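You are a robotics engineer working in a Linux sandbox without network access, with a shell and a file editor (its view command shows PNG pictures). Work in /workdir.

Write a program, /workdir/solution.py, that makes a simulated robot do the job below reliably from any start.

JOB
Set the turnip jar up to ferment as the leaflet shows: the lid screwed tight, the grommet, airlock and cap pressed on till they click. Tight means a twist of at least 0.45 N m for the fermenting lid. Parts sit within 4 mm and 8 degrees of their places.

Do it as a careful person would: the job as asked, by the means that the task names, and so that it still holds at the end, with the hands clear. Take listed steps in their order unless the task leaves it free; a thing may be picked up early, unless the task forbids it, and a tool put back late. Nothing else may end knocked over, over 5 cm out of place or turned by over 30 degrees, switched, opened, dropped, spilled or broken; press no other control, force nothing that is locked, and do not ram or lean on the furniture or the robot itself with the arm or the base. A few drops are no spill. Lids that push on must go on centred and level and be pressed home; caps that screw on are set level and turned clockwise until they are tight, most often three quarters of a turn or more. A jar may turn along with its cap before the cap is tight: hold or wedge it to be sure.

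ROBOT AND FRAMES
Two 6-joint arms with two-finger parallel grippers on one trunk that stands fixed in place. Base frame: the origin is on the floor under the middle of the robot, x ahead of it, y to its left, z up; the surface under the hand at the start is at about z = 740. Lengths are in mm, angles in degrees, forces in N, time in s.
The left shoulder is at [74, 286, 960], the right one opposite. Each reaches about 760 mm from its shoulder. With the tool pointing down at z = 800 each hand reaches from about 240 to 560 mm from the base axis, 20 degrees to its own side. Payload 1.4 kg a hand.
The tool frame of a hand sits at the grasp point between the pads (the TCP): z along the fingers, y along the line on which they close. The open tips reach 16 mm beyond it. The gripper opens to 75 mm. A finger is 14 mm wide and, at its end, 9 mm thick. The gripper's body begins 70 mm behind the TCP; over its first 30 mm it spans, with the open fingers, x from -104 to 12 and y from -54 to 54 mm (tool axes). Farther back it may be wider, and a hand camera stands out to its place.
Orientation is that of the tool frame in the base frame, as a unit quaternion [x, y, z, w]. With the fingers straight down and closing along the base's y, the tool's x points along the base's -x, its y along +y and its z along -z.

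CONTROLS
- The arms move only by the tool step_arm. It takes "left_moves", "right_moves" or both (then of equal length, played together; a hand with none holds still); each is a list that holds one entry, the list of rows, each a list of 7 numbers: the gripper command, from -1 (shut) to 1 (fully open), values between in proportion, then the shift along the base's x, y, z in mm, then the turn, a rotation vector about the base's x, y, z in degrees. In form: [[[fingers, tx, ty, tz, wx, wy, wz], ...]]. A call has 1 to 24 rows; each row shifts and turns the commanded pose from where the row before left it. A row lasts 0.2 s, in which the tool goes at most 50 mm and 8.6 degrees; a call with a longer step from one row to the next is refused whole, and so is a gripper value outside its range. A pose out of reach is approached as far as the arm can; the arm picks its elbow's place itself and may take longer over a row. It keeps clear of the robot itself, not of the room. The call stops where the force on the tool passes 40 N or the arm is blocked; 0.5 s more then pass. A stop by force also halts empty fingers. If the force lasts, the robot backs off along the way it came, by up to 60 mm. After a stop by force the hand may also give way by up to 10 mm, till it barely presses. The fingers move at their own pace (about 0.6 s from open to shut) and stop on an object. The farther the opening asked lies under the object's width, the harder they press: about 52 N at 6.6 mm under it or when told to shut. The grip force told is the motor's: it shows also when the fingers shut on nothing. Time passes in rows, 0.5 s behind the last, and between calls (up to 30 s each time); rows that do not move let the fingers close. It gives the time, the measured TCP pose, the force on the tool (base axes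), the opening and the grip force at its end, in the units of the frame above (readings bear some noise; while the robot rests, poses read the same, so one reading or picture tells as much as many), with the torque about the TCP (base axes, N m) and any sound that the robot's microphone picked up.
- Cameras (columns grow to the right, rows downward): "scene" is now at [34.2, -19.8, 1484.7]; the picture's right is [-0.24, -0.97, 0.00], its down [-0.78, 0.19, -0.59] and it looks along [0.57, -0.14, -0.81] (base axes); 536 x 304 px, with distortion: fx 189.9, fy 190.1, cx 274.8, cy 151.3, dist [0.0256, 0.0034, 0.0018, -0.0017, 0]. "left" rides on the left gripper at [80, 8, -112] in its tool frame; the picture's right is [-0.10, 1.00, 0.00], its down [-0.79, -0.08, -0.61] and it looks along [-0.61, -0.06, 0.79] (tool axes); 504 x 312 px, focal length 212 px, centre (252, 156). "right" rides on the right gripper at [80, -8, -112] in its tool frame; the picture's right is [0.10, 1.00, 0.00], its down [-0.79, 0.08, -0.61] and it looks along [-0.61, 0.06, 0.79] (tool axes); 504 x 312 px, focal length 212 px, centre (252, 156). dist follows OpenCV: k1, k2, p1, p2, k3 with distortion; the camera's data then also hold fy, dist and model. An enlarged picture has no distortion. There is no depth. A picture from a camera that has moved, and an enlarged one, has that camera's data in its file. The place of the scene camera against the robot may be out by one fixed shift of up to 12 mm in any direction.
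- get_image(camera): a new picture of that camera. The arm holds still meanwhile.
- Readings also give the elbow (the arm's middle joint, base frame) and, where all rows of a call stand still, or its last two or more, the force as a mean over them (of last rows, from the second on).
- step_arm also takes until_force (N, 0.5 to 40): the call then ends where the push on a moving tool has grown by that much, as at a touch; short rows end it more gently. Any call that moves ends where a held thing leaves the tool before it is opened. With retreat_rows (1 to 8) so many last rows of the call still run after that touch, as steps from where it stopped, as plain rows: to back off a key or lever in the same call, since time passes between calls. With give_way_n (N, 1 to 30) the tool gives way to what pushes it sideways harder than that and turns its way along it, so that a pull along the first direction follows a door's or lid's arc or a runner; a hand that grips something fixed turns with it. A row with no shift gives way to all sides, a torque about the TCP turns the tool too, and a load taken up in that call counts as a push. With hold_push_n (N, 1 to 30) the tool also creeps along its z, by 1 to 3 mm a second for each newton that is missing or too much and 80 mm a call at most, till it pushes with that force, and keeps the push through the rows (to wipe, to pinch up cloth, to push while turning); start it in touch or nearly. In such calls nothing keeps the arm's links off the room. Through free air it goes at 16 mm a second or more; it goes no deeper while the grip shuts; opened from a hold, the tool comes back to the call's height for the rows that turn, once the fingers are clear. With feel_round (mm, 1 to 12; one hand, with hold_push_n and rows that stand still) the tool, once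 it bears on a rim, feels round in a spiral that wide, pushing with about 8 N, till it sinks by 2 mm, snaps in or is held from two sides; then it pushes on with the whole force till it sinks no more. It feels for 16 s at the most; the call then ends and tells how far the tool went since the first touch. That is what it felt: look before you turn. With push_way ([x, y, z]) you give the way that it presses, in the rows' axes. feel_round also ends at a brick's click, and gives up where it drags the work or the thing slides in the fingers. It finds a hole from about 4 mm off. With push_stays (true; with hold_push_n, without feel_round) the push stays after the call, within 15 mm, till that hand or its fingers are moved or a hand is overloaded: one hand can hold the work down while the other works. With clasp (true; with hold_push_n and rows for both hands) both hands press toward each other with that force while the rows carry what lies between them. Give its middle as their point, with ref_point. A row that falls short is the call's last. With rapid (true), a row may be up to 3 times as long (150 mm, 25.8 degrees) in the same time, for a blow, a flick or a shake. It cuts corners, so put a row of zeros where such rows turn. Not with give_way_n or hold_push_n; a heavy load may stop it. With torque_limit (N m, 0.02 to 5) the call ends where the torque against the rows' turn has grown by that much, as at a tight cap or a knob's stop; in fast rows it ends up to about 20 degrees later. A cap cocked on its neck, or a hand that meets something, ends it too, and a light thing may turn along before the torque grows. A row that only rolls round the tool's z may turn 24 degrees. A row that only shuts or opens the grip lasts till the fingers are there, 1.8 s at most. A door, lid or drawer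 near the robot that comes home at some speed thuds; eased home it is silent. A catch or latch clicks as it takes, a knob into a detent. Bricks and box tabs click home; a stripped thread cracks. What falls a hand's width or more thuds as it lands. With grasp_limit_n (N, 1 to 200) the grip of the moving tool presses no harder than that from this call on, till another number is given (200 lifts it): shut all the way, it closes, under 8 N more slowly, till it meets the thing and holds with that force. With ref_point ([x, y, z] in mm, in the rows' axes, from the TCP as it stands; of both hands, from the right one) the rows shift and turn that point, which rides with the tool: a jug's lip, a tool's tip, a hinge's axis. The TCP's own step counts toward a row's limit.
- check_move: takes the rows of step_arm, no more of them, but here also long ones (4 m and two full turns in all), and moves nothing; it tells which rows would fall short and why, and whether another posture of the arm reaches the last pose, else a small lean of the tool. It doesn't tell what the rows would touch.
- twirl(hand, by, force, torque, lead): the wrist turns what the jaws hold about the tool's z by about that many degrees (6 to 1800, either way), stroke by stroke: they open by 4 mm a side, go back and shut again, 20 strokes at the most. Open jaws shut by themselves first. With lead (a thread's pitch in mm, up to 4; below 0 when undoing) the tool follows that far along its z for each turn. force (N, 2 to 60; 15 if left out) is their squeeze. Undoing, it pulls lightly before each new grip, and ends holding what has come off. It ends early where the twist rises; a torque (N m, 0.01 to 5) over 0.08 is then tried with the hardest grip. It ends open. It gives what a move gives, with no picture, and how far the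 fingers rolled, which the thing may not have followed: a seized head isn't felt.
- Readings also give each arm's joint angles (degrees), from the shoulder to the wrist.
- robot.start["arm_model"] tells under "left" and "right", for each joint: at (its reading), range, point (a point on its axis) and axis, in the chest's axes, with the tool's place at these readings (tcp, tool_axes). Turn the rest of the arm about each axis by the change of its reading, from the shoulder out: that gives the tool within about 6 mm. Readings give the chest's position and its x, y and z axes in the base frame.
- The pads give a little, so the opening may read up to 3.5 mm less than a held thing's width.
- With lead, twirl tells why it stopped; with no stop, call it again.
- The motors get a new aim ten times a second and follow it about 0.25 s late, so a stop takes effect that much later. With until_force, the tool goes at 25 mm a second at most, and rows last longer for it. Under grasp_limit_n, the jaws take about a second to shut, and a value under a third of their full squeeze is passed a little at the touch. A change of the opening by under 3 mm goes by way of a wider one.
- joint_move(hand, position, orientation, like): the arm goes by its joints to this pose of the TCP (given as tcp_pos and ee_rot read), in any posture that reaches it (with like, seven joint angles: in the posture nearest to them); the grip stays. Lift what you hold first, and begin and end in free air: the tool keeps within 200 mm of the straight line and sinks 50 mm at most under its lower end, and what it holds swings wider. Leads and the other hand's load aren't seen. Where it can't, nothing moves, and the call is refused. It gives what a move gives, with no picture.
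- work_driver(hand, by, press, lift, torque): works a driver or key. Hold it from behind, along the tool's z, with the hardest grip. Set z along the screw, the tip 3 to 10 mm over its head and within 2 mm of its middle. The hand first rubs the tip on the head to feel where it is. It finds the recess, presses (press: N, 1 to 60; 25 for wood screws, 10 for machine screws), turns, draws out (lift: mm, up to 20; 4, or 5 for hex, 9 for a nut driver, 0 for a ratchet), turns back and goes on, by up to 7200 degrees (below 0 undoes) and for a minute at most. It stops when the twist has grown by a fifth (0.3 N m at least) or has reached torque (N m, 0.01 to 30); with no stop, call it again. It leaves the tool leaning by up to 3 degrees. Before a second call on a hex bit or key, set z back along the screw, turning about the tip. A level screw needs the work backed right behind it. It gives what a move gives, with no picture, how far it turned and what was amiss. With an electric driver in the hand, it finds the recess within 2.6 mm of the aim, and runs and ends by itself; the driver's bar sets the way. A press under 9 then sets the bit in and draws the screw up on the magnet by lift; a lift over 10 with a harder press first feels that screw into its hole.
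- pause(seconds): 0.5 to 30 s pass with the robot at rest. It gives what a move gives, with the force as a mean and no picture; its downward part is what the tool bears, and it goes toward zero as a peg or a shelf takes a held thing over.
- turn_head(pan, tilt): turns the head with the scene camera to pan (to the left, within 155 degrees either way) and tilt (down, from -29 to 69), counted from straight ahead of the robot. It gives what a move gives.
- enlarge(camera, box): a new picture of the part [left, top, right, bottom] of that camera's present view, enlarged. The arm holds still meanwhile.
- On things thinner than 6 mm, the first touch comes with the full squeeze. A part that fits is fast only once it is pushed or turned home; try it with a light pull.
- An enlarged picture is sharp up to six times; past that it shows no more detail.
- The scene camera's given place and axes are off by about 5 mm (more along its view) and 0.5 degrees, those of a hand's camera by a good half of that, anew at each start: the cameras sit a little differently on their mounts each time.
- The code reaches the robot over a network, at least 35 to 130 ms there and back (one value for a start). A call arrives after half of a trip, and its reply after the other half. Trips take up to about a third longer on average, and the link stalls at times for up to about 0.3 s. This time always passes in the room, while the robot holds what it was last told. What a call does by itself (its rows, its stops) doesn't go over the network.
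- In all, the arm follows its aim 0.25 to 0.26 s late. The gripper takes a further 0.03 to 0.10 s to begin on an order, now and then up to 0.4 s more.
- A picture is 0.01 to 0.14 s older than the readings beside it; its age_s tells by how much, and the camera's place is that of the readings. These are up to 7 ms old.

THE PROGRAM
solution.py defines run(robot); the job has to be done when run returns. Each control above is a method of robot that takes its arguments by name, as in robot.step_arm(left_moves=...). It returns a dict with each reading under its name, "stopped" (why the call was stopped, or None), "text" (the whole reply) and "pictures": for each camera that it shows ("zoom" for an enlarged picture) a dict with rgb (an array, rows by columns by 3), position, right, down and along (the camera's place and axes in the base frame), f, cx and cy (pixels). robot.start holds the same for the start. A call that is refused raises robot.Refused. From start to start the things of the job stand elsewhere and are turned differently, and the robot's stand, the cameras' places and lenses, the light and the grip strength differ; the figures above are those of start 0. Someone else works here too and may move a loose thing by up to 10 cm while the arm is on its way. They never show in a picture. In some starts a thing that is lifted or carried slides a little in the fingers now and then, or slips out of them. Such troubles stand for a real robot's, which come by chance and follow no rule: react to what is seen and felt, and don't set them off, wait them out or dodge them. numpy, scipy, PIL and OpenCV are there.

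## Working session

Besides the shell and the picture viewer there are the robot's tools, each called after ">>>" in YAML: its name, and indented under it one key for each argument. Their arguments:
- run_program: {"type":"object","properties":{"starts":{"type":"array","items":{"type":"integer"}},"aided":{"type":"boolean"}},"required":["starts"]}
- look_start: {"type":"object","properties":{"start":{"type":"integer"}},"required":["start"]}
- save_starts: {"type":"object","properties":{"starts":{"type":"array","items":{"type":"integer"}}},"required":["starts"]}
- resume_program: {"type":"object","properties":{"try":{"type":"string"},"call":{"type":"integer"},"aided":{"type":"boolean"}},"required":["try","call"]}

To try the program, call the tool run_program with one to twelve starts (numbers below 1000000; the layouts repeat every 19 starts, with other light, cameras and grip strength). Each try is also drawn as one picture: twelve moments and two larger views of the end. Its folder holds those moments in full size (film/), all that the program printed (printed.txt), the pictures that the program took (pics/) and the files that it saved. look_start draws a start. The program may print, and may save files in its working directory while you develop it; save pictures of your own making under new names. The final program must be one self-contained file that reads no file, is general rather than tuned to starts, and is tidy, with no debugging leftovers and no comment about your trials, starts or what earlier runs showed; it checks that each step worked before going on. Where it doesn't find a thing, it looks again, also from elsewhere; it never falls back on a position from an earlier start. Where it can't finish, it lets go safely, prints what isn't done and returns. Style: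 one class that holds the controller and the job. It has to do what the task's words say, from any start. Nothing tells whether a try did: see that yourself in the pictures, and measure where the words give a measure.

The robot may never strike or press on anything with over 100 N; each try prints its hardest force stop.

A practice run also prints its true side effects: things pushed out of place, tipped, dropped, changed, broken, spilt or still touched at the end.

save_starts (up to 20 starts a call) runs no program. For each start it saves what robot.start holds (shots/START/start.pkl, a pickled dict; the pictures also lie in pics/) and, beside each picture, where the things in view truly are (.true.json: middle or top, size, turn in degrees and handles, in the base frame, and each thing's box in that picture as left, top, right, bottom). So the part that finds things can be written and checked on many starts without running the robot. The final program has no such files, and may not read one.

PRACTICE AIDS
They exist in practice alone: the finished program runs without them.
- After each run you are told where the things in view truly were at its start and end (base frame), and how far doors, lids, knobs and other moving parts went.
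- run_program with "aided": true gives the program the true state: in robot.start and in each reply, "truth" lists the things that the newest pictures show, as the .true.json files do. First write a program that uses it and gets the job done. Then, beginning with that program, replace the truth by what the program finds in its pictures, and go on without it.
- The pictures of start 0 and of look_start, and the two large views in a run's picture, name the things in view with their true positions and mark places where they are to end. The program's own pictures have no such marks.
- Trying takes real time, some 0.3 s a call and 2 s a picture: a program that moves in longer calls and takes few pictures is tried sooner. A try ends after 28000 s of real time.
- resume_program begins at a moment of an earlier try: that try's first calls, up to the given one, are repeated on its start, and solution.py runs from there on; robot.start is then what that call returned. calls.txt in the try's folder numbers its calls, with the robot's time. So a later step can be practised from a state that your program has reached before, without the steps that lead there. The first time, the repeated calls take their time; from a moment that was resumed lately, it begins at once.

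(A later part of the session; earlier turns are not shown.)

```bash
cd /workdir && wc -l src/*.py && cat src/52_job.py
```

```text
    72 src/10_geom.py
   122 src/20_shapes.py
   282 src/30_vision.py
   227 src/32_survey.py
   263 src/40_arm.py
   702 src/50_job.py
   632 src/52_job.py
   113 src/95_dev.py
    31 src/base_dev.py
    44 src/kin_dev.py
  2488 total
    # ------------------------------------------------------------ fetching a part

    def locate(self, name):
        """The loose part of this kind that is easiest to take."""
        if all(thing.name != name for thing in self.things):
            self.seek([name])
        found = [thing for thing in self.things if thing.name == name]
        if not found:
            raise RuntimeError(f'the {name} is not to be seen')
        if len(found) > 1:
            return min(found, key=lambda thing: self.grips(name, thing, thing).cost.min() - 100 * on_jar(thing))
        return found[0]

    def fetch(self, name):
        """Pick up a part of this kind. Returns the hand that holds it."""
        thing, near = self.locate(name), None
        for looks in range(6):
            if not thing.sure:
                hand = self.vantage(thing.at, lambda sight: 15 * abs(abs(sight @ thing.axis) - 0.8))
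                thing, near = self.inspect(hand, thing), None
                continue
            plan = self.plan(thing, near)
            hand, rise = plan.hand, rise_over(name, thing, plan.hold)
            at = tool_at(thing, plan.hold, plan.axes)
            if hand == near and norm(self.tool(hand).at - at) < rise + 75 + 2 * abs(plan.hold.aside) + 20 * looks:
                self.pick(thing, plan)
                return hand
            self.park(OTHER[hand])
            self.open(hand, 75)
            ways = np.array([(rise + up) * UP - back * plan.axes[:, 2] for back, up in ((45, 5), (25, 20), (0, 8))])
            postures = inverse(hand, at + ways, plan.axes, self.cameras[hand].error)
            postures = postures[np.isfinite(strain(postures))]
            self.travel(hand, postures[np.argmax(np.minimum(self.room(hand, postures), 12))])
            thing, near = self.inspect(hand, thing), hand
        raise RuntimeError(f'no settled view of the {name}')

    def pick(self, thing, plan):
        name, hand, hold, axes = thing.name, plan.hand, plan.hold, plan.axes
        rise, before = rise_over(name, thing, hold), thing.axis
        self.tried.append(Data(hand=hand, at=thing.at, axes=axes))
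        self.open(hand, hold.width + 18)
        self.travel(hand, self.solve(hand, tool_at(thing, hold, axes) + (rise + 6) * UP, axes))
        self.ease(hand, tool_at(thing, hold, axes) + rise * UP, axes, 1.6)
        if self.inspect(hand, thing, anew=False) is not thing:
            raise RuntimeError(f'the {name} has moved')
        axes = turn(swing(before, thing.axis)) @ axes
        self.grasp(hand, thing, hold, axes)
        self.forget(thing)
        self.tried.pop()
        self.shift(hand, (45 + on_jar(thing) * PARTS[name].meet / 2) * UP, 0.4)
        self.check_load(hand)

    def grasp(self, hand, thing, hold, axes, fixed=False):
        """Lower the fingers around a thing and shut them, which centres it. A fixed one is not to be lifted."""
        at = tool_at(thing, hold, axes)
        if not fixed:
            self.ease(hand, at + 5 * UP, axes, within=2.5)
        for _ in range(3):
            self.ease(hand, at, axes, 2.0, free=False)
            if self.height_over(hand, at) < 2.5 or self.now[hand + '_force'][2] > 3:
                break
            self.arms[hand].aim = self.joints(hand)
        if self.height_over(hand, at) > (4 if fixed else 6):
            raise RuntimeError(f'the fingers do not get down to the {thing.name}')
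        here = self.tool(hand)
        self.shut(hand, hold.width)
        x, _, z = (thing.at - here.at) @ here.axes
        self.arms[hand].load = Data(name=thing.name, at=np.array([x, -hold.aside, z]), axis=thing.axis @ here.axes,
                                    hold=hold, fixed=fixed, tries=0)

    def take_hold(self, hand, part, hold, heading, tilt):
        """Grip a part that is in its place on the jar. Returns the tool's axes."""
        at, axes = grip_on(pose(part.at), hold, heading, tilt)
        rise = rise_over(part.name, part, hold) - 4
        self.open(hand, hold.width + 20)
        self.travel(hand, self.solve(hand, at + (rise + 14) * UP, axes))
        self.ease(hand, at + rise * UP, axes, 2.0)
        self.check_seat(hand, part, 3.0)
        self.grasp(hand, Data(name=part.name, at=part.at, axis=UP), hold, axes, fixed=True)
        return axes

    def easiest_grip(self, part):
        """The hand, heading and tilt with which a part in its place is best gripped."""
        grips = self.grips(part.name, pose(part.at), part, fitting=True)
        h, k = np.unravel_index(grips.cost[:, 0].argmin(), grips.cost[:, 0].shape)
        self.park(OTHER[list(SIDES)[h]])
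        return list(SIDES)[h], grips.heading[h, 0, k], TILTS[k]

    def holding(self, hand, goal, axes):
        """Place and axes, near these, of the tool that brings the part in its fingers to a pose."""
        load = self.arms[hand].load
        axes = turn(swing(axes @ load.axis, goal.axis)) @ axes
        return goal.at - axes @ load.at, axes

    def put_down(self, hand, goal, axes):
        load = self.arms[hand].load
        at, axes = self.holding(hand, goal, axes)
        self.travel(hand, self.solve(hand, at + 30 * UP, axes))
        self.check_load(hand)
        at, axes = self.holding(hand, goal, axes)
        self.ease(hand, at + 8 * UP, axes)
        self.ease(hand, at - 1.5 * UP, axes, 2.0, free=False)
        thing = self.new_thing(load.name, self.load_pose(hand))
        thing.sure = True
        self.open(hand, load.hold.width + 16)
        self.things.append(thing)
        self.shift(hand, (rise_over(load.name, thing, load.hold) + 20) * UP, 0.3)

    # ------------------------------------------------------------ fitting a part

    def seat(self, name):
        """The pose that a part has in its place."""
        if name == 'weight':
            follower = self.fitted[0]
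            return pose(follower.at + (14 * len(self.fitted) - 27) * follower.axis, follower.axis)
        under = self.under(name)
        return stacked([under.name, name], under)[1][1]

    def under(self, name):
        """What a part is lined up with."""
        place = {'weight': 0, 'grommet': 4, 'cup': 4, 'bell': 6, 'cap': 6}.get(name)
        return self.jar if place is None else self.fitted[place]

    def mark(self):
        """The plainest thing that is fixed to the jar."""
        return self.fitted[min(len(self.fitted) - 1, 4)] if len(self.fitted) > 3 else self.jar

    def sight_jar(self, hand):
        """Find the jar anew with the camera of a hand."""
        mark = self.mark()
        others = self.others(mark)
        for reach in (25.0, 120.0):
            view = self.look(hand, around(mark.name, mark, reach))
            if mark is self.jar:
                seen = find_jar(view, mark, reach, others=others)
            else:
                seen = fit(mark.name, search(mark.name, mark, view, reach)[0], view, others, 7.0, 2.0, (20, 20, 3))
            if seen.score > 0.58 and seen.seen > 0.25:
                self.move_jar(seen.at - mark.at)
                return
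        raise RuntimeError('the jar is not where it was seen')

    def beside(self, hand, at, axes):
        """A posture near this pose from which the camera sees the top of the jar past the part in the fingers."""
        top = ring_points('gasket', stacked(['jar', 'gasket'], self.jar)[1][1])
        lens, back, options = self.cameras[hand].lens, unit((axes[:, 0] - axes[:, 2]) * [1, 1, 0]), []
        for side, far, pitch in itertools.product((-85, 85, -50, 50), (35, 80, 130), (0, 15, 30, 50)):
            place, tipped = at + far * back + side * axes[:, 1], turn(pitch * np.cross(back, UP)) @ axes
            pixels = project(lens, (top - place) @ tipped)
            unseen = ((pixels < 10) | (pixels > lens.size - 10)).any(1).mean()
            posture = inverse(hand, place, tipped, self.cameras[hand].error)
            options.append((strain(posture) + 3 * (abs(side) < 60) + far / 50 + pitch / 10 + 15 * unseen, posture))
        cost, posture = min(options, key=lambda option: option[0])
        if not np.isfinite(cost):
            raise RuntimeError(f'the {hand} arm does not reach the jar')
        return posture

    def refit(self, view, thing, others=(), height=1.0):
        """Bring the place of the jar, or of a part on it, up to date. Tells whether the picture agrees with it."""
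        lean, first = 2.0 if thing.name in ('follower', 'cup', 'cap') else 0.7, thing.name
        seen, others = thing, [*self.others(thing), *others]
        if thing is self.jar:
            first, height = ['jar', 'turnips'], 2.5
        for names, slack in ((first, 6.0), (thing.name, 2.0)):
            seen = fit(names, seen, view, others, slack, lean, (4.0, 4.0, height))
        if seen.seen < 0.15 or seen.score < 0.45:
            return seen.seen < 0.15
        if lean > 1:
            thing.at, thing.axis = seen.at, seen.axis
        else:
            self.move_jar((seen.at - thing.at) * min(3 * seen.seen, 1))
        return True

    def check_seat(self, hand, under, height=1.0):
        """Look closely at the jar, or at a part on it."""
        if not self.refit(self.look(hand, around(under.name, under, 8.0)), under, height=height):
            raise RuntimeError(f'the {under.name} is not where it was seen')

    def bring_over(self, hand, axes, meet):
        """Hold the part just over its seat, lined up by the camera. Returns the tool's pose with the part home."""
        name = self.arms[hand].load.name
        at, axes = self.holding(hand, self.seat(name), axes)
        self.travel(hand, self.beside(hand, at + (meet + 32) * UP, axes))
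        self.sight_jar(hand)
        at, axes = self.holding(hand, self.seat(name), axes)
        self.travel(hand, self.solve(hand, at + (meet + 20) * UP, axes))
        for _ in range(3):
            self.ease(hand, at + (meet + 9) * UP, axes, 2.0)
            self.check_load(hand)
            self.check_seat(hand, self.under(name))
            at, axes = self.holding(hand, self.seat(name), axes)
            if norm((self.tool(hand).at - at)[:2]) < 4 and self.height_over(hand, at) > meet + 1:
                return at, axes
        raise RuntimeError(f'the {name} does not line up')

    def pushing(self, hand, postures, forces):
        """What to tell the arm to push down with these forces in these postures, as far as it will be told ahead."""
        error, load, path = self.cameras[hand].error, self.arms[hand].load, []
        for posture, force in zip(postures, forces):
            ahead = lean_on(hand, posture, error, load.at if load else PAD, -force * UP)
            places = forward(hand, np.array([posture, posture + ahead]))
            share = max(norm(places.at[1] - places.at[0]) / 100, degrees_apart(*places.axes) / 19, 1)
            path.append(posture + ahead / share)

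    def lean(self, hand, at, axes, before, force, radius=0.0, rows=4):
        """Change the tool's downward push at this pose, and feel round in a spiral."""
        rising = int(abs(force - before) / 3) + 1
        forces = np.append(np.linspace(before, force, rising + 1)[1:], np.full(rows, force))
        shares = np.append(np.zeros(rising), np.arange(1, rows + 1) / rows)
        spiral = [radius * min(2 * share, 1, 8 * (1 - share)) * level(900 * share) for share in shares]
        path = self.pushing(hand, self.solve(hand, at + np.array(spiral), axes), forces)
        self.play(hand, self.tremble(hand, path, 2, 1.1), bearing=True)

    def height_over(self, hand, at):
        return float(self.tool(hand).at[2] - at[2])

    def hook_in(self, hand, at, axes):
        """Dip the far side of the gasket's lip into the neck, push it against the glass, and let the rest down."""
        arm, error = self.arms[hand], self.cameras[hand].error
        far = unit(axes @ arm.load.at * [1, 1, 0])
        lip = at + axes @ arm.load.at + 38 * far - 5 * UP
        dips, outs, ups, pushes, presses = np.array([(1, -6, 10, 0, 0), (1, -6, -1, 0, 1), (1, 1, -1, 1.5, 2),
                                                     (0, 1, 0, 1.5, 2), (0, 0, 0, 0, 1.5)]).T
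        for degrees in (12, 9, 6):
            tipped = np.array([turn(degrees * dip * np.cross(UP, far)) for dip in dips])
            places = lip + tipped @ (at - lip) + np.outer(outs, far) + np.outer(ups, UP)
            if np.isfinite(strain(inverse(hand, places, tipped @ axes, error))).all():
                break
        for posture, push, press in zip(self.solve(hand, places, tipped @ axes), pushes, presses):
            aim = posture + lean_on(hand, posture, error, arm.load.at, push * far - press * UP)
            self.play(hand, self.tremble(hand, np.linspace(arm.aim, aim, 11)[1:], 5, 1.2))

    def poise(self, hand, at, axes, within):
        """Hold the tool a few millimetres over a place, so that the shoulder alone brings it there."""
        over = forward(hand, self.solve(hand, at, axes) - 0.7 * SHOULDER, self.cameras[hand].error)
        self.ease(hand, over.at, over.axes, 2.0, within)

    def poke_in(self, hand, at, axes, meet):
        """Let the cap down on the cup, here and there, till it sinks. A tremor would jerk the cup's joints open."""
        snaps = self.snaps
        for aside in [0 * UP] * 2 + [1.7 * level(heading) for heading in (180, 60, 300, 120, 0, 240)]:
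            self.poise(hand, at + aside + (meet + 2) * UP, axes, 0.9)
            for goal in (2.5, 1.5):
                self.slide(hand, self.height_over(hand, at) - goal)
                if self.snaps > snaps or self.height_over(hand, at) < meet - 4.5:
                    return True
            self.slide(hand, -9.0)
        return False

    def enter(self, hand, at, axes, meet):
        """Feel the part into the mouth of its seat. Tells whether it has sunk in."""
        name = self.arms[hand].load.name
        if name == 'cap':
            return self.poke_in(hand, at, axes, meet)
        self.ease(hand, at + (meet + 4) * UP, axes, 2.0, within=1.5)
        if name == 'gasket':
            self.hook_in(hand, at, axes)
            if self.height_over(hand, at) > meet - 4:
                self.hook_in(hand, at, axes)
        else:
            self.play(hand, self.tremble(hand, self.line(hand, at + max(meet - 9, 0) * UP, axes, 1.5), 3))
        for force, radius in ((3.0, 2.5), (4.0, 4.5)):
            height = self.height_over(hand, at)
            if height < meet - 4.5:
                break
            self.lean(hand, at + (height - 1) * UP, axes, force / 2, force, radius, 18)
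        return self.height_over(hand, at) < meet - 4.5

    def press_home(self, hand, name, axes, high):
        """Press on a part, which stands so high over its seat, till it clicks: ever harder, and then with light taps.

        The finger tips do it: were the part held, its click would jerk the joint under it open. The
< truncated lines 286-364 >
...itted if it has clicked or, if it has no click, is seen in its place."""
        placed, (seen, seat) = self.placed, self.sight_placed(hand)
        name, part, off = placed.name, PARTS[placed.name], seen.at - seat.at
        if not (part.tips and self.snaps > placed.snaps):
            if seen.score < 0.55 or seen.seen < 0.2:
                self.placed = placed if placed.looks < 3 else None
                raise RuntimeError(f'the {name} is not to be seen in its place')
            if part.tips or not -9 < off[2] < part.play[0] or norm(off[:2]) > 14 or angle(seen.axis, UP) > part.play[1]:
                self.placed = None
                self.things.append(self.new_thing(name, seen))
                raise RuntimeError(f'the {name} has not gone home')
        self.fitted.append(Data(name=name, at=seen.at if name == 'follower' else seat.at, axis=UP))
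        self.tried, self.placed = [], None

    def centre_follower(self):
        """The follower slides about in the jar: take it by its stem and bring it to the middle."""
        follower = self.fitted[0]
        for _ in range(3):
            hand = self.vantage(follower.at + 20 * UP, lambda sight: 10 * (1 + sight[:, 2]), (190.0, 230.0))
            self.sight_jar(hand)
            view = self.look(hand, around('follower', follower, 16.0))
            if not (self.refit(view, self.jar) and self.refit(view, follower)):
                raise RuntimeError('the follower is not to be seen in the jar')
            if norm((follower.at - self.jar.at)[:2]) < 2.2:
                break
            hand, heading, tilt = self.easiest_grip(follower)
            axes = self.take_hold(hand, follower, Data(level=21.0, aside=0.0, roll=0.0, width=12.0), heading, tilt)
            follower.at[:2] = self.jar.at[:2]
            self.ease(hand, *self.holding(hand, pose(follower.at), axes), 1.0, within=0.8)
            self.open(hand, 30)
            self.shift(hand, 45 * UP, 0.3)
        self.centred = True

    # ------------------------------------------------------------ screwing the lid on

    def stroke_range(self, hand):
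        """The cost of a hand's turning the lid, its tilt, and the heading from which and how far it can turn it."""
        lid = self.fitted[4]
        costs = self.grips('lid', pose(lid.at), lid, fitting=True).all[list(SIDES).index(hand), 0]
        usable = np.isfinite(costs) & (costs < costs.min() + 1.5) & (TILTS[:, None] > 10)
        k = np.argmax(usable.sum(1) - np.minimum(costs.min(1), 99))
        first = last = costs[k].argmin()
        while usable[k, (first + 1) % len(HEADINGS)] and first - last < 10:
            first += 1
        while usable[k, last - 1] and first - last < 11:
            last -= 1
        return Data(cost=costs[k].min() + 60 / (first - last) if first > last else np.inf, tilt=TILTS[k],
                    first=10.0 * first - 180, span=10.0 * (first - last))

    def short_strokes(self, hand, holder):
        """The cost of turning the lid by 30 degrees, by tilt and first heading, with the other arm in this place."""
        lid, error = self.fitted[4], self.cameras[hand].error
        tilts, headings = np.meshgrid(TILTS, HEADINGS, indexing='ij')
        at, axes = grip_on(pose(lid.at), holds('lid')[0], headings, tilts)
        postures, lifted = (inverse(hand, at + up * UP, axes, error) for up in (0, 32))
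        costs = (strain(postures) + strain(lifted)) / 2 + ((tilts - 30) / 25) ** 2
        costs[abs(tilts - 25) > 30] = np.inf
        reached, around_it = np.isfinite(costs), self.obstacles(hand, lid) + arm_blocks(holder)
        if reached.any():
            room = clearances(forward(hand, postures[reached], error), hand_balls(72)[16:], around_it)
            costs[reached] += lack_of(room.min(1))
        return np.max([np.roll(costs, k, axis=1) for k in range(4)], axis=0)

    def last_stroke(self, hand):
        """The best short stroke that the robot will make while its other hand holds the jar."""
        costs = self.short_strokes(hand, self.tool(OTHER[hand]))
        heights, turned = np.array([32, 20, 10] + [0] * 7), np.array([0] * 7 + [10, 20, 30])
        while costs.min() < 8:
            k, j = np.unravel_index(costs.argmin(), costs.shape)
            at, axes = grip_on(pose(self.fitted[4].at), holds('lid')[0], HEADINGS[j] - turned, TILTS[k])
            postures = self.solve(hand, at + np.outer(heights, UP), axes)
            if not self.barred(hand, self.pushing(hand, postures, [0] * 4 + [4, 8] + [12] * 4)):
                return Data(cost=costs[k, j], tilt=TILTS[k], first=HEADINGS[j], span=30.0)
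            costs[k - 1:k + 2, np.arange(j - 1, j + 2) % len(HEADINGS)] = np.inf
        raise RuntimeError('one hand is in the way of the other')

    def stroke(self, hand, way, degrees, force, step, enough):
        """Grip the lid's knob and turn it clockwise, pushing down, till the twist is enough.

        Returns how far it has turned, and the twist after each step.
        """
        if not np.isfinite(way.cost):
            raise RuntimeError(f'the {hand} hand cannot turn the lid')
        lid = self.fitted[4]
        self.take_hold(hand, lid, holds('lid')[0], way.first, way.tilt)
        here = self.tool(hand)
        swung = lambda by: (lid.at + about(2, -by) @ (here.at - lid.at), about(2, -by) @ here.axes)
        self.lean(hand, *swung(0), 0.0, force, rows=1)
        turned, twists = 0.0, [0.0]
        while turned < degrees and twists[-1] < enough(twists):
            angles = np.linspace(turned, min(turned + step(twists[-1]), degrees), int(step(twists[-1]) / 5) + 2)[1:]
            postures = [self.solve(hand, *swung(by)) for by in angles]
            self.play(hand, self.pushing(hand, postures, [force] * len(angles)), bearing=True)
            turned = angles[-1]
            twists.append(self.now[hand + '_moment'][2])
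        turned = -turn_of(self.tool(hand).axes @ here.axes.T)[2]
        lid.at[2] = max(lid.at[2] - PITCH * turned / 360, self.seat('lid').at[2])
        self.lean(hand, *swung(turned), force, 0.0, rows=1)
        self.open(hand, 72)
        self.shift(hand, 35 * UP, 0.5)
        return turned, twists[1:]

    def run_down(self):
        """Turn the lid down its thread till it is snug. The push on the lid keeps the jar from turning so far."""
        ways = {hand: self.stroke_range(hand) for hand in SIDES}
        hand = min(SIDES, key=lambda hand: ways[hand].cost + self.arms[hand].parked)
        self.park(OTHER[hand])
        running = []
        snug = lambda twists: SNUG + (max(np.median(running + twists[1:-1]), 0.1) if len(running + twists) > 2 else SNUG)
        while self.to_run_down > 0:
            degrees = min(ways[hand].span, self.to_run_down + 10)
            turned, twists = self.stroke(hand, ways[hand], degrees, 20.0, lambda twist: 25.0, snug)
            self.to_run_down = 0 if twists[-1] >= snug([0.0] + twists) else self.to_run_down - max(turned, 10)
            running += twists
        self.sight_jar(hand)

    def handle_grip(self, heading, aslant, tilt):
        axes = tool(heading + 180 + aslant, tilt)
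        return self.jar.at + 86 * level(heading) - axes @ (PAD - [0, 0, 6]), axes

    def handle_grips(self, hand, by):
        """The ways for a hand to hold the jar's handle, once that has been turned clockwise by so much."""
        slants, tilts = (each.ravel() for each in np.meshgrid(np.arange(-40, 41, 10.0), np.arange(40, 71, 10.0)))
        error, (at, axes) = self.cameras[hand].error, self.handle_grip(self.handle - by, slants, tilts)
        postures, backed = (inverse(hand, at - back * axes[..., 2], axes, error) for back in (0, 45))
        inward = wrap(SIDES[hand] * (self.handle - by + slants) - 90)
        costs = (strain(postures) + strain(backed)) / 2 + (slants / 30) ** 2 + (by > 0) * (2 + by / 60)
        costs += 8 * (by < 60 and not self.handle_seen)
        costs += np.maximum(60 - tilts, 0) * (0.04 + np.maximum(inward - 15, 0) / 150)
        for tried in self.tried:
            costs += 3 * ramp(degrees_apart(axes, tried.axes), 25, 5) * (tried.hand == hand)
        for k in np.flatnonzero(np.isfinite(costs) & (abs(inward - 20) <= 50)):
            room = clearances(forward(hand, np.array([postures[k], backed[k]]), error), hand_balls(44),
                              self.obstacles(hand, 'handle')).min()
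            if room > 6:
                yield Data(cost=costs[k] + 3 * ramp(room, 18, 4) ** 2, hand=hand, by=by, aslant=slants[k],
                           tilt=tilts[k], place=forward(hand, postures[k], error))

    def plan_hold(self):
        """Which hand is to hold the jar's handle, how, and how far the jar must be turned for it first."""
        options, best = [], Data(cost=np.inf)
        loose = np.vstack([[0, 0, 0], *(ring_points(thing.name, thing) for thing in self.things)])
        for by in range(0, 360, 10):
            if by and distance_to([handle_block(self.jar, self.handle - by - 15)], loose).min() < 5:
                break
            options += [option for hand in SIDES for option in self.handle_grips(hand, by)]
        for option in sorted(options, key=lambda option: option.cost):
            if option.cost < best.cost:
                option.cost += self.short_strokes(OTHER[option.hand], option.place).min()
                best = min(best, option, key=lambda option: option.cost)
        if not np.isfinite(best.cost):
            raise RuntimeError('no hand can hold the jar')
        return best

    def hold_handle(self, hold):
        hand = hold.hand
        self.open(hand, 44)
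        at, axes = self.handle_grip(self.handle, hold.aslant, hold.tilt)
        self.tried.append(Data(hand=hand, at=at, axes=axes))
        self.travel(hand, self.solve(hand, at - 45 * axes[:, 2], axes))
        self.arms[hand].way_out = -axes[:, 2]
        self.ease(hand, at, axes, free=False)
        self.shut(hand, 12.0)

    def tighten(self):
        """Twist the lid tight while the other hand holds the jar by its handle."""
        hold = self.plan_hold()
        hand = OTHER[hold.hand]
        if hold.by:
            way = self.stroke_range(hand)
            self.handle -= self.stroke(hand, way, min(hold.by + 5, way.span), 3.0, lambda twist: 50.0,
                                       lambda twists: TIGHT)[0]
            return self.sight_jar(hand)
        self.hold_handle(hold)
        way = self.last_stroke(hand)
        for _ in range(10):
            twists = self.stroke(hand, way, way.span, 10.0, lambda twist: 5.0 if twist < 0.5 else 3.5,
                                 lambda twists: TIGHT)[1]
            self.tight = twists[-1] >= TIGHT
            if self.tight:
                break
        self.open(hold.hand, 44)
        self.withdraw(hold.hand)

    # ------------------------------------------------------------ the job

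    def prepare(self):
        """Map the table and get to know both arms."""
        self.call('turn_head', pan=0, tilt=60)
        for hand in SIDES:
            self.park(hand)
        self.snap('scene')
        self.survey()
        for hand in SIDES:
            if hand not in self.calibrated:
                self.calibrate(hand)
                self.park(hand)
        self.survey()
        self.seek(PARTS)

    def step(self, after_trouble):
        """Do the next thing that is to be done."""
        done = len(self.fitted)
        if len(self.calibrated) < 2:
            return self.prepare()
        if after_trouble or (done == 5 and self.to_run_down <= 0 and not self.tight):
            self.survey()
        if done == 3 and not self.centred:
            return self.centre_follower()
        if done == 5 and not self.tight:
            return self.run_down() if self.to_run_down > 0 else self.tighten()
        holder = next((hand for hand in SIDES if self.arms[hand].load), None)
        if self.placed and not holder and ORDER[done] in self.missing():
            steep = 0.85 - 0.15 * self.placed.looks
            hand = self.vantage(self.seat(ORDER[done]).at, lambda sight: 10 * abs(sight[:, 2] + steep), (200.0, 250.0))
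            self.sight_jar(hand)
            return self.confirm(hand)
        self.placed = None
        if not after_trouble:
            self.glance()
        hand = holder or self.fetch(ORDER[done])
        plan = self.plan_onward(hand)
        if plan.stopover:
            return self.put_down(hand, plan.stopover, plan.axes_there)
        return self.insert(hand, plan.axes_there)

    def draw_back(self):
        """After a trouble: stop pushing, let go of all but a part that is being carried, and lift the hands."""
        for hand, arm in self.arms.items():
            if not arm.parked:
                self.relax(hand)
                if not arm.load or arm.load.fixed or self.gap(hand) < arm.load.hold.width - 6:
                    wider = 30 if arm.way_out[2] < 1 else 3.5 if 52 < self.gap(hand) < 56 else 14
                    self.open(hand, max(arm.gap, self.gap(hand) + wider))
        for hand, arm in self.arms.items():
            if not arm.parked:
                self.withdraw(hand)

    def give_up(self):
        """Put down what is held, and take the hands away."""
        self.draw_back()
        for hand, arm in self.arms.items():
            if arm.load:
                name, axes = arm.load.name, self.tool(hand).axes
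                spot = min(self.free_spots(name, None), key=lambda spot: norm(spot - self.tool(hand).at))
                axes = tool(heading_of(spot - [60, 300 * SIDES[hand], 0]), 20)
                goal = pose(spot, axes @ arm.load.axis)
                goal.at[2] += spot[2] - ring_points(name, goal)[:, 2].min()
                self.put_down(hand, goal, axes)
            self.park(hand)

    def attempt(self, action, *arguments):
        """Tells whether an action went through."""
        try:
            action(*arguments)
        except (RuntimeError, ValueError, IndexError, cv2.error, self.robot.Refused) as trouble:
            print('Trouble:', trouble)
            return False
        return True

    def undone(self):
        sprung = self.clicks < sum(PARTS[part.name].tips > 0 for part in self.fitted)
        return (ORDER[len(self.fitted):] + ['tightening the lid'] * (not self.tight)
                + ['a joint of the airlock, which has sprung open'] * sprung)

    def work(self):
        troubles, went_well = 0, True
        for _ in range(80):
            done = len(self.fitted)
            if done == len(ORDER) or troubles == 8:
                break
            went_well = self.attempt(self.step, not went_well)
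            troubles = 0 if len(self.fitted) > done else troubles + (not went_well)
            if not went_well:
                self.attempt(self.draw_back)
        self.attempt(self.give_up)
        print('Not done: ' + ', '.join(self.undone()) if self.undone() else 'The jar is set up.')


def run(robot):
    Fermenter(robot).work()
```

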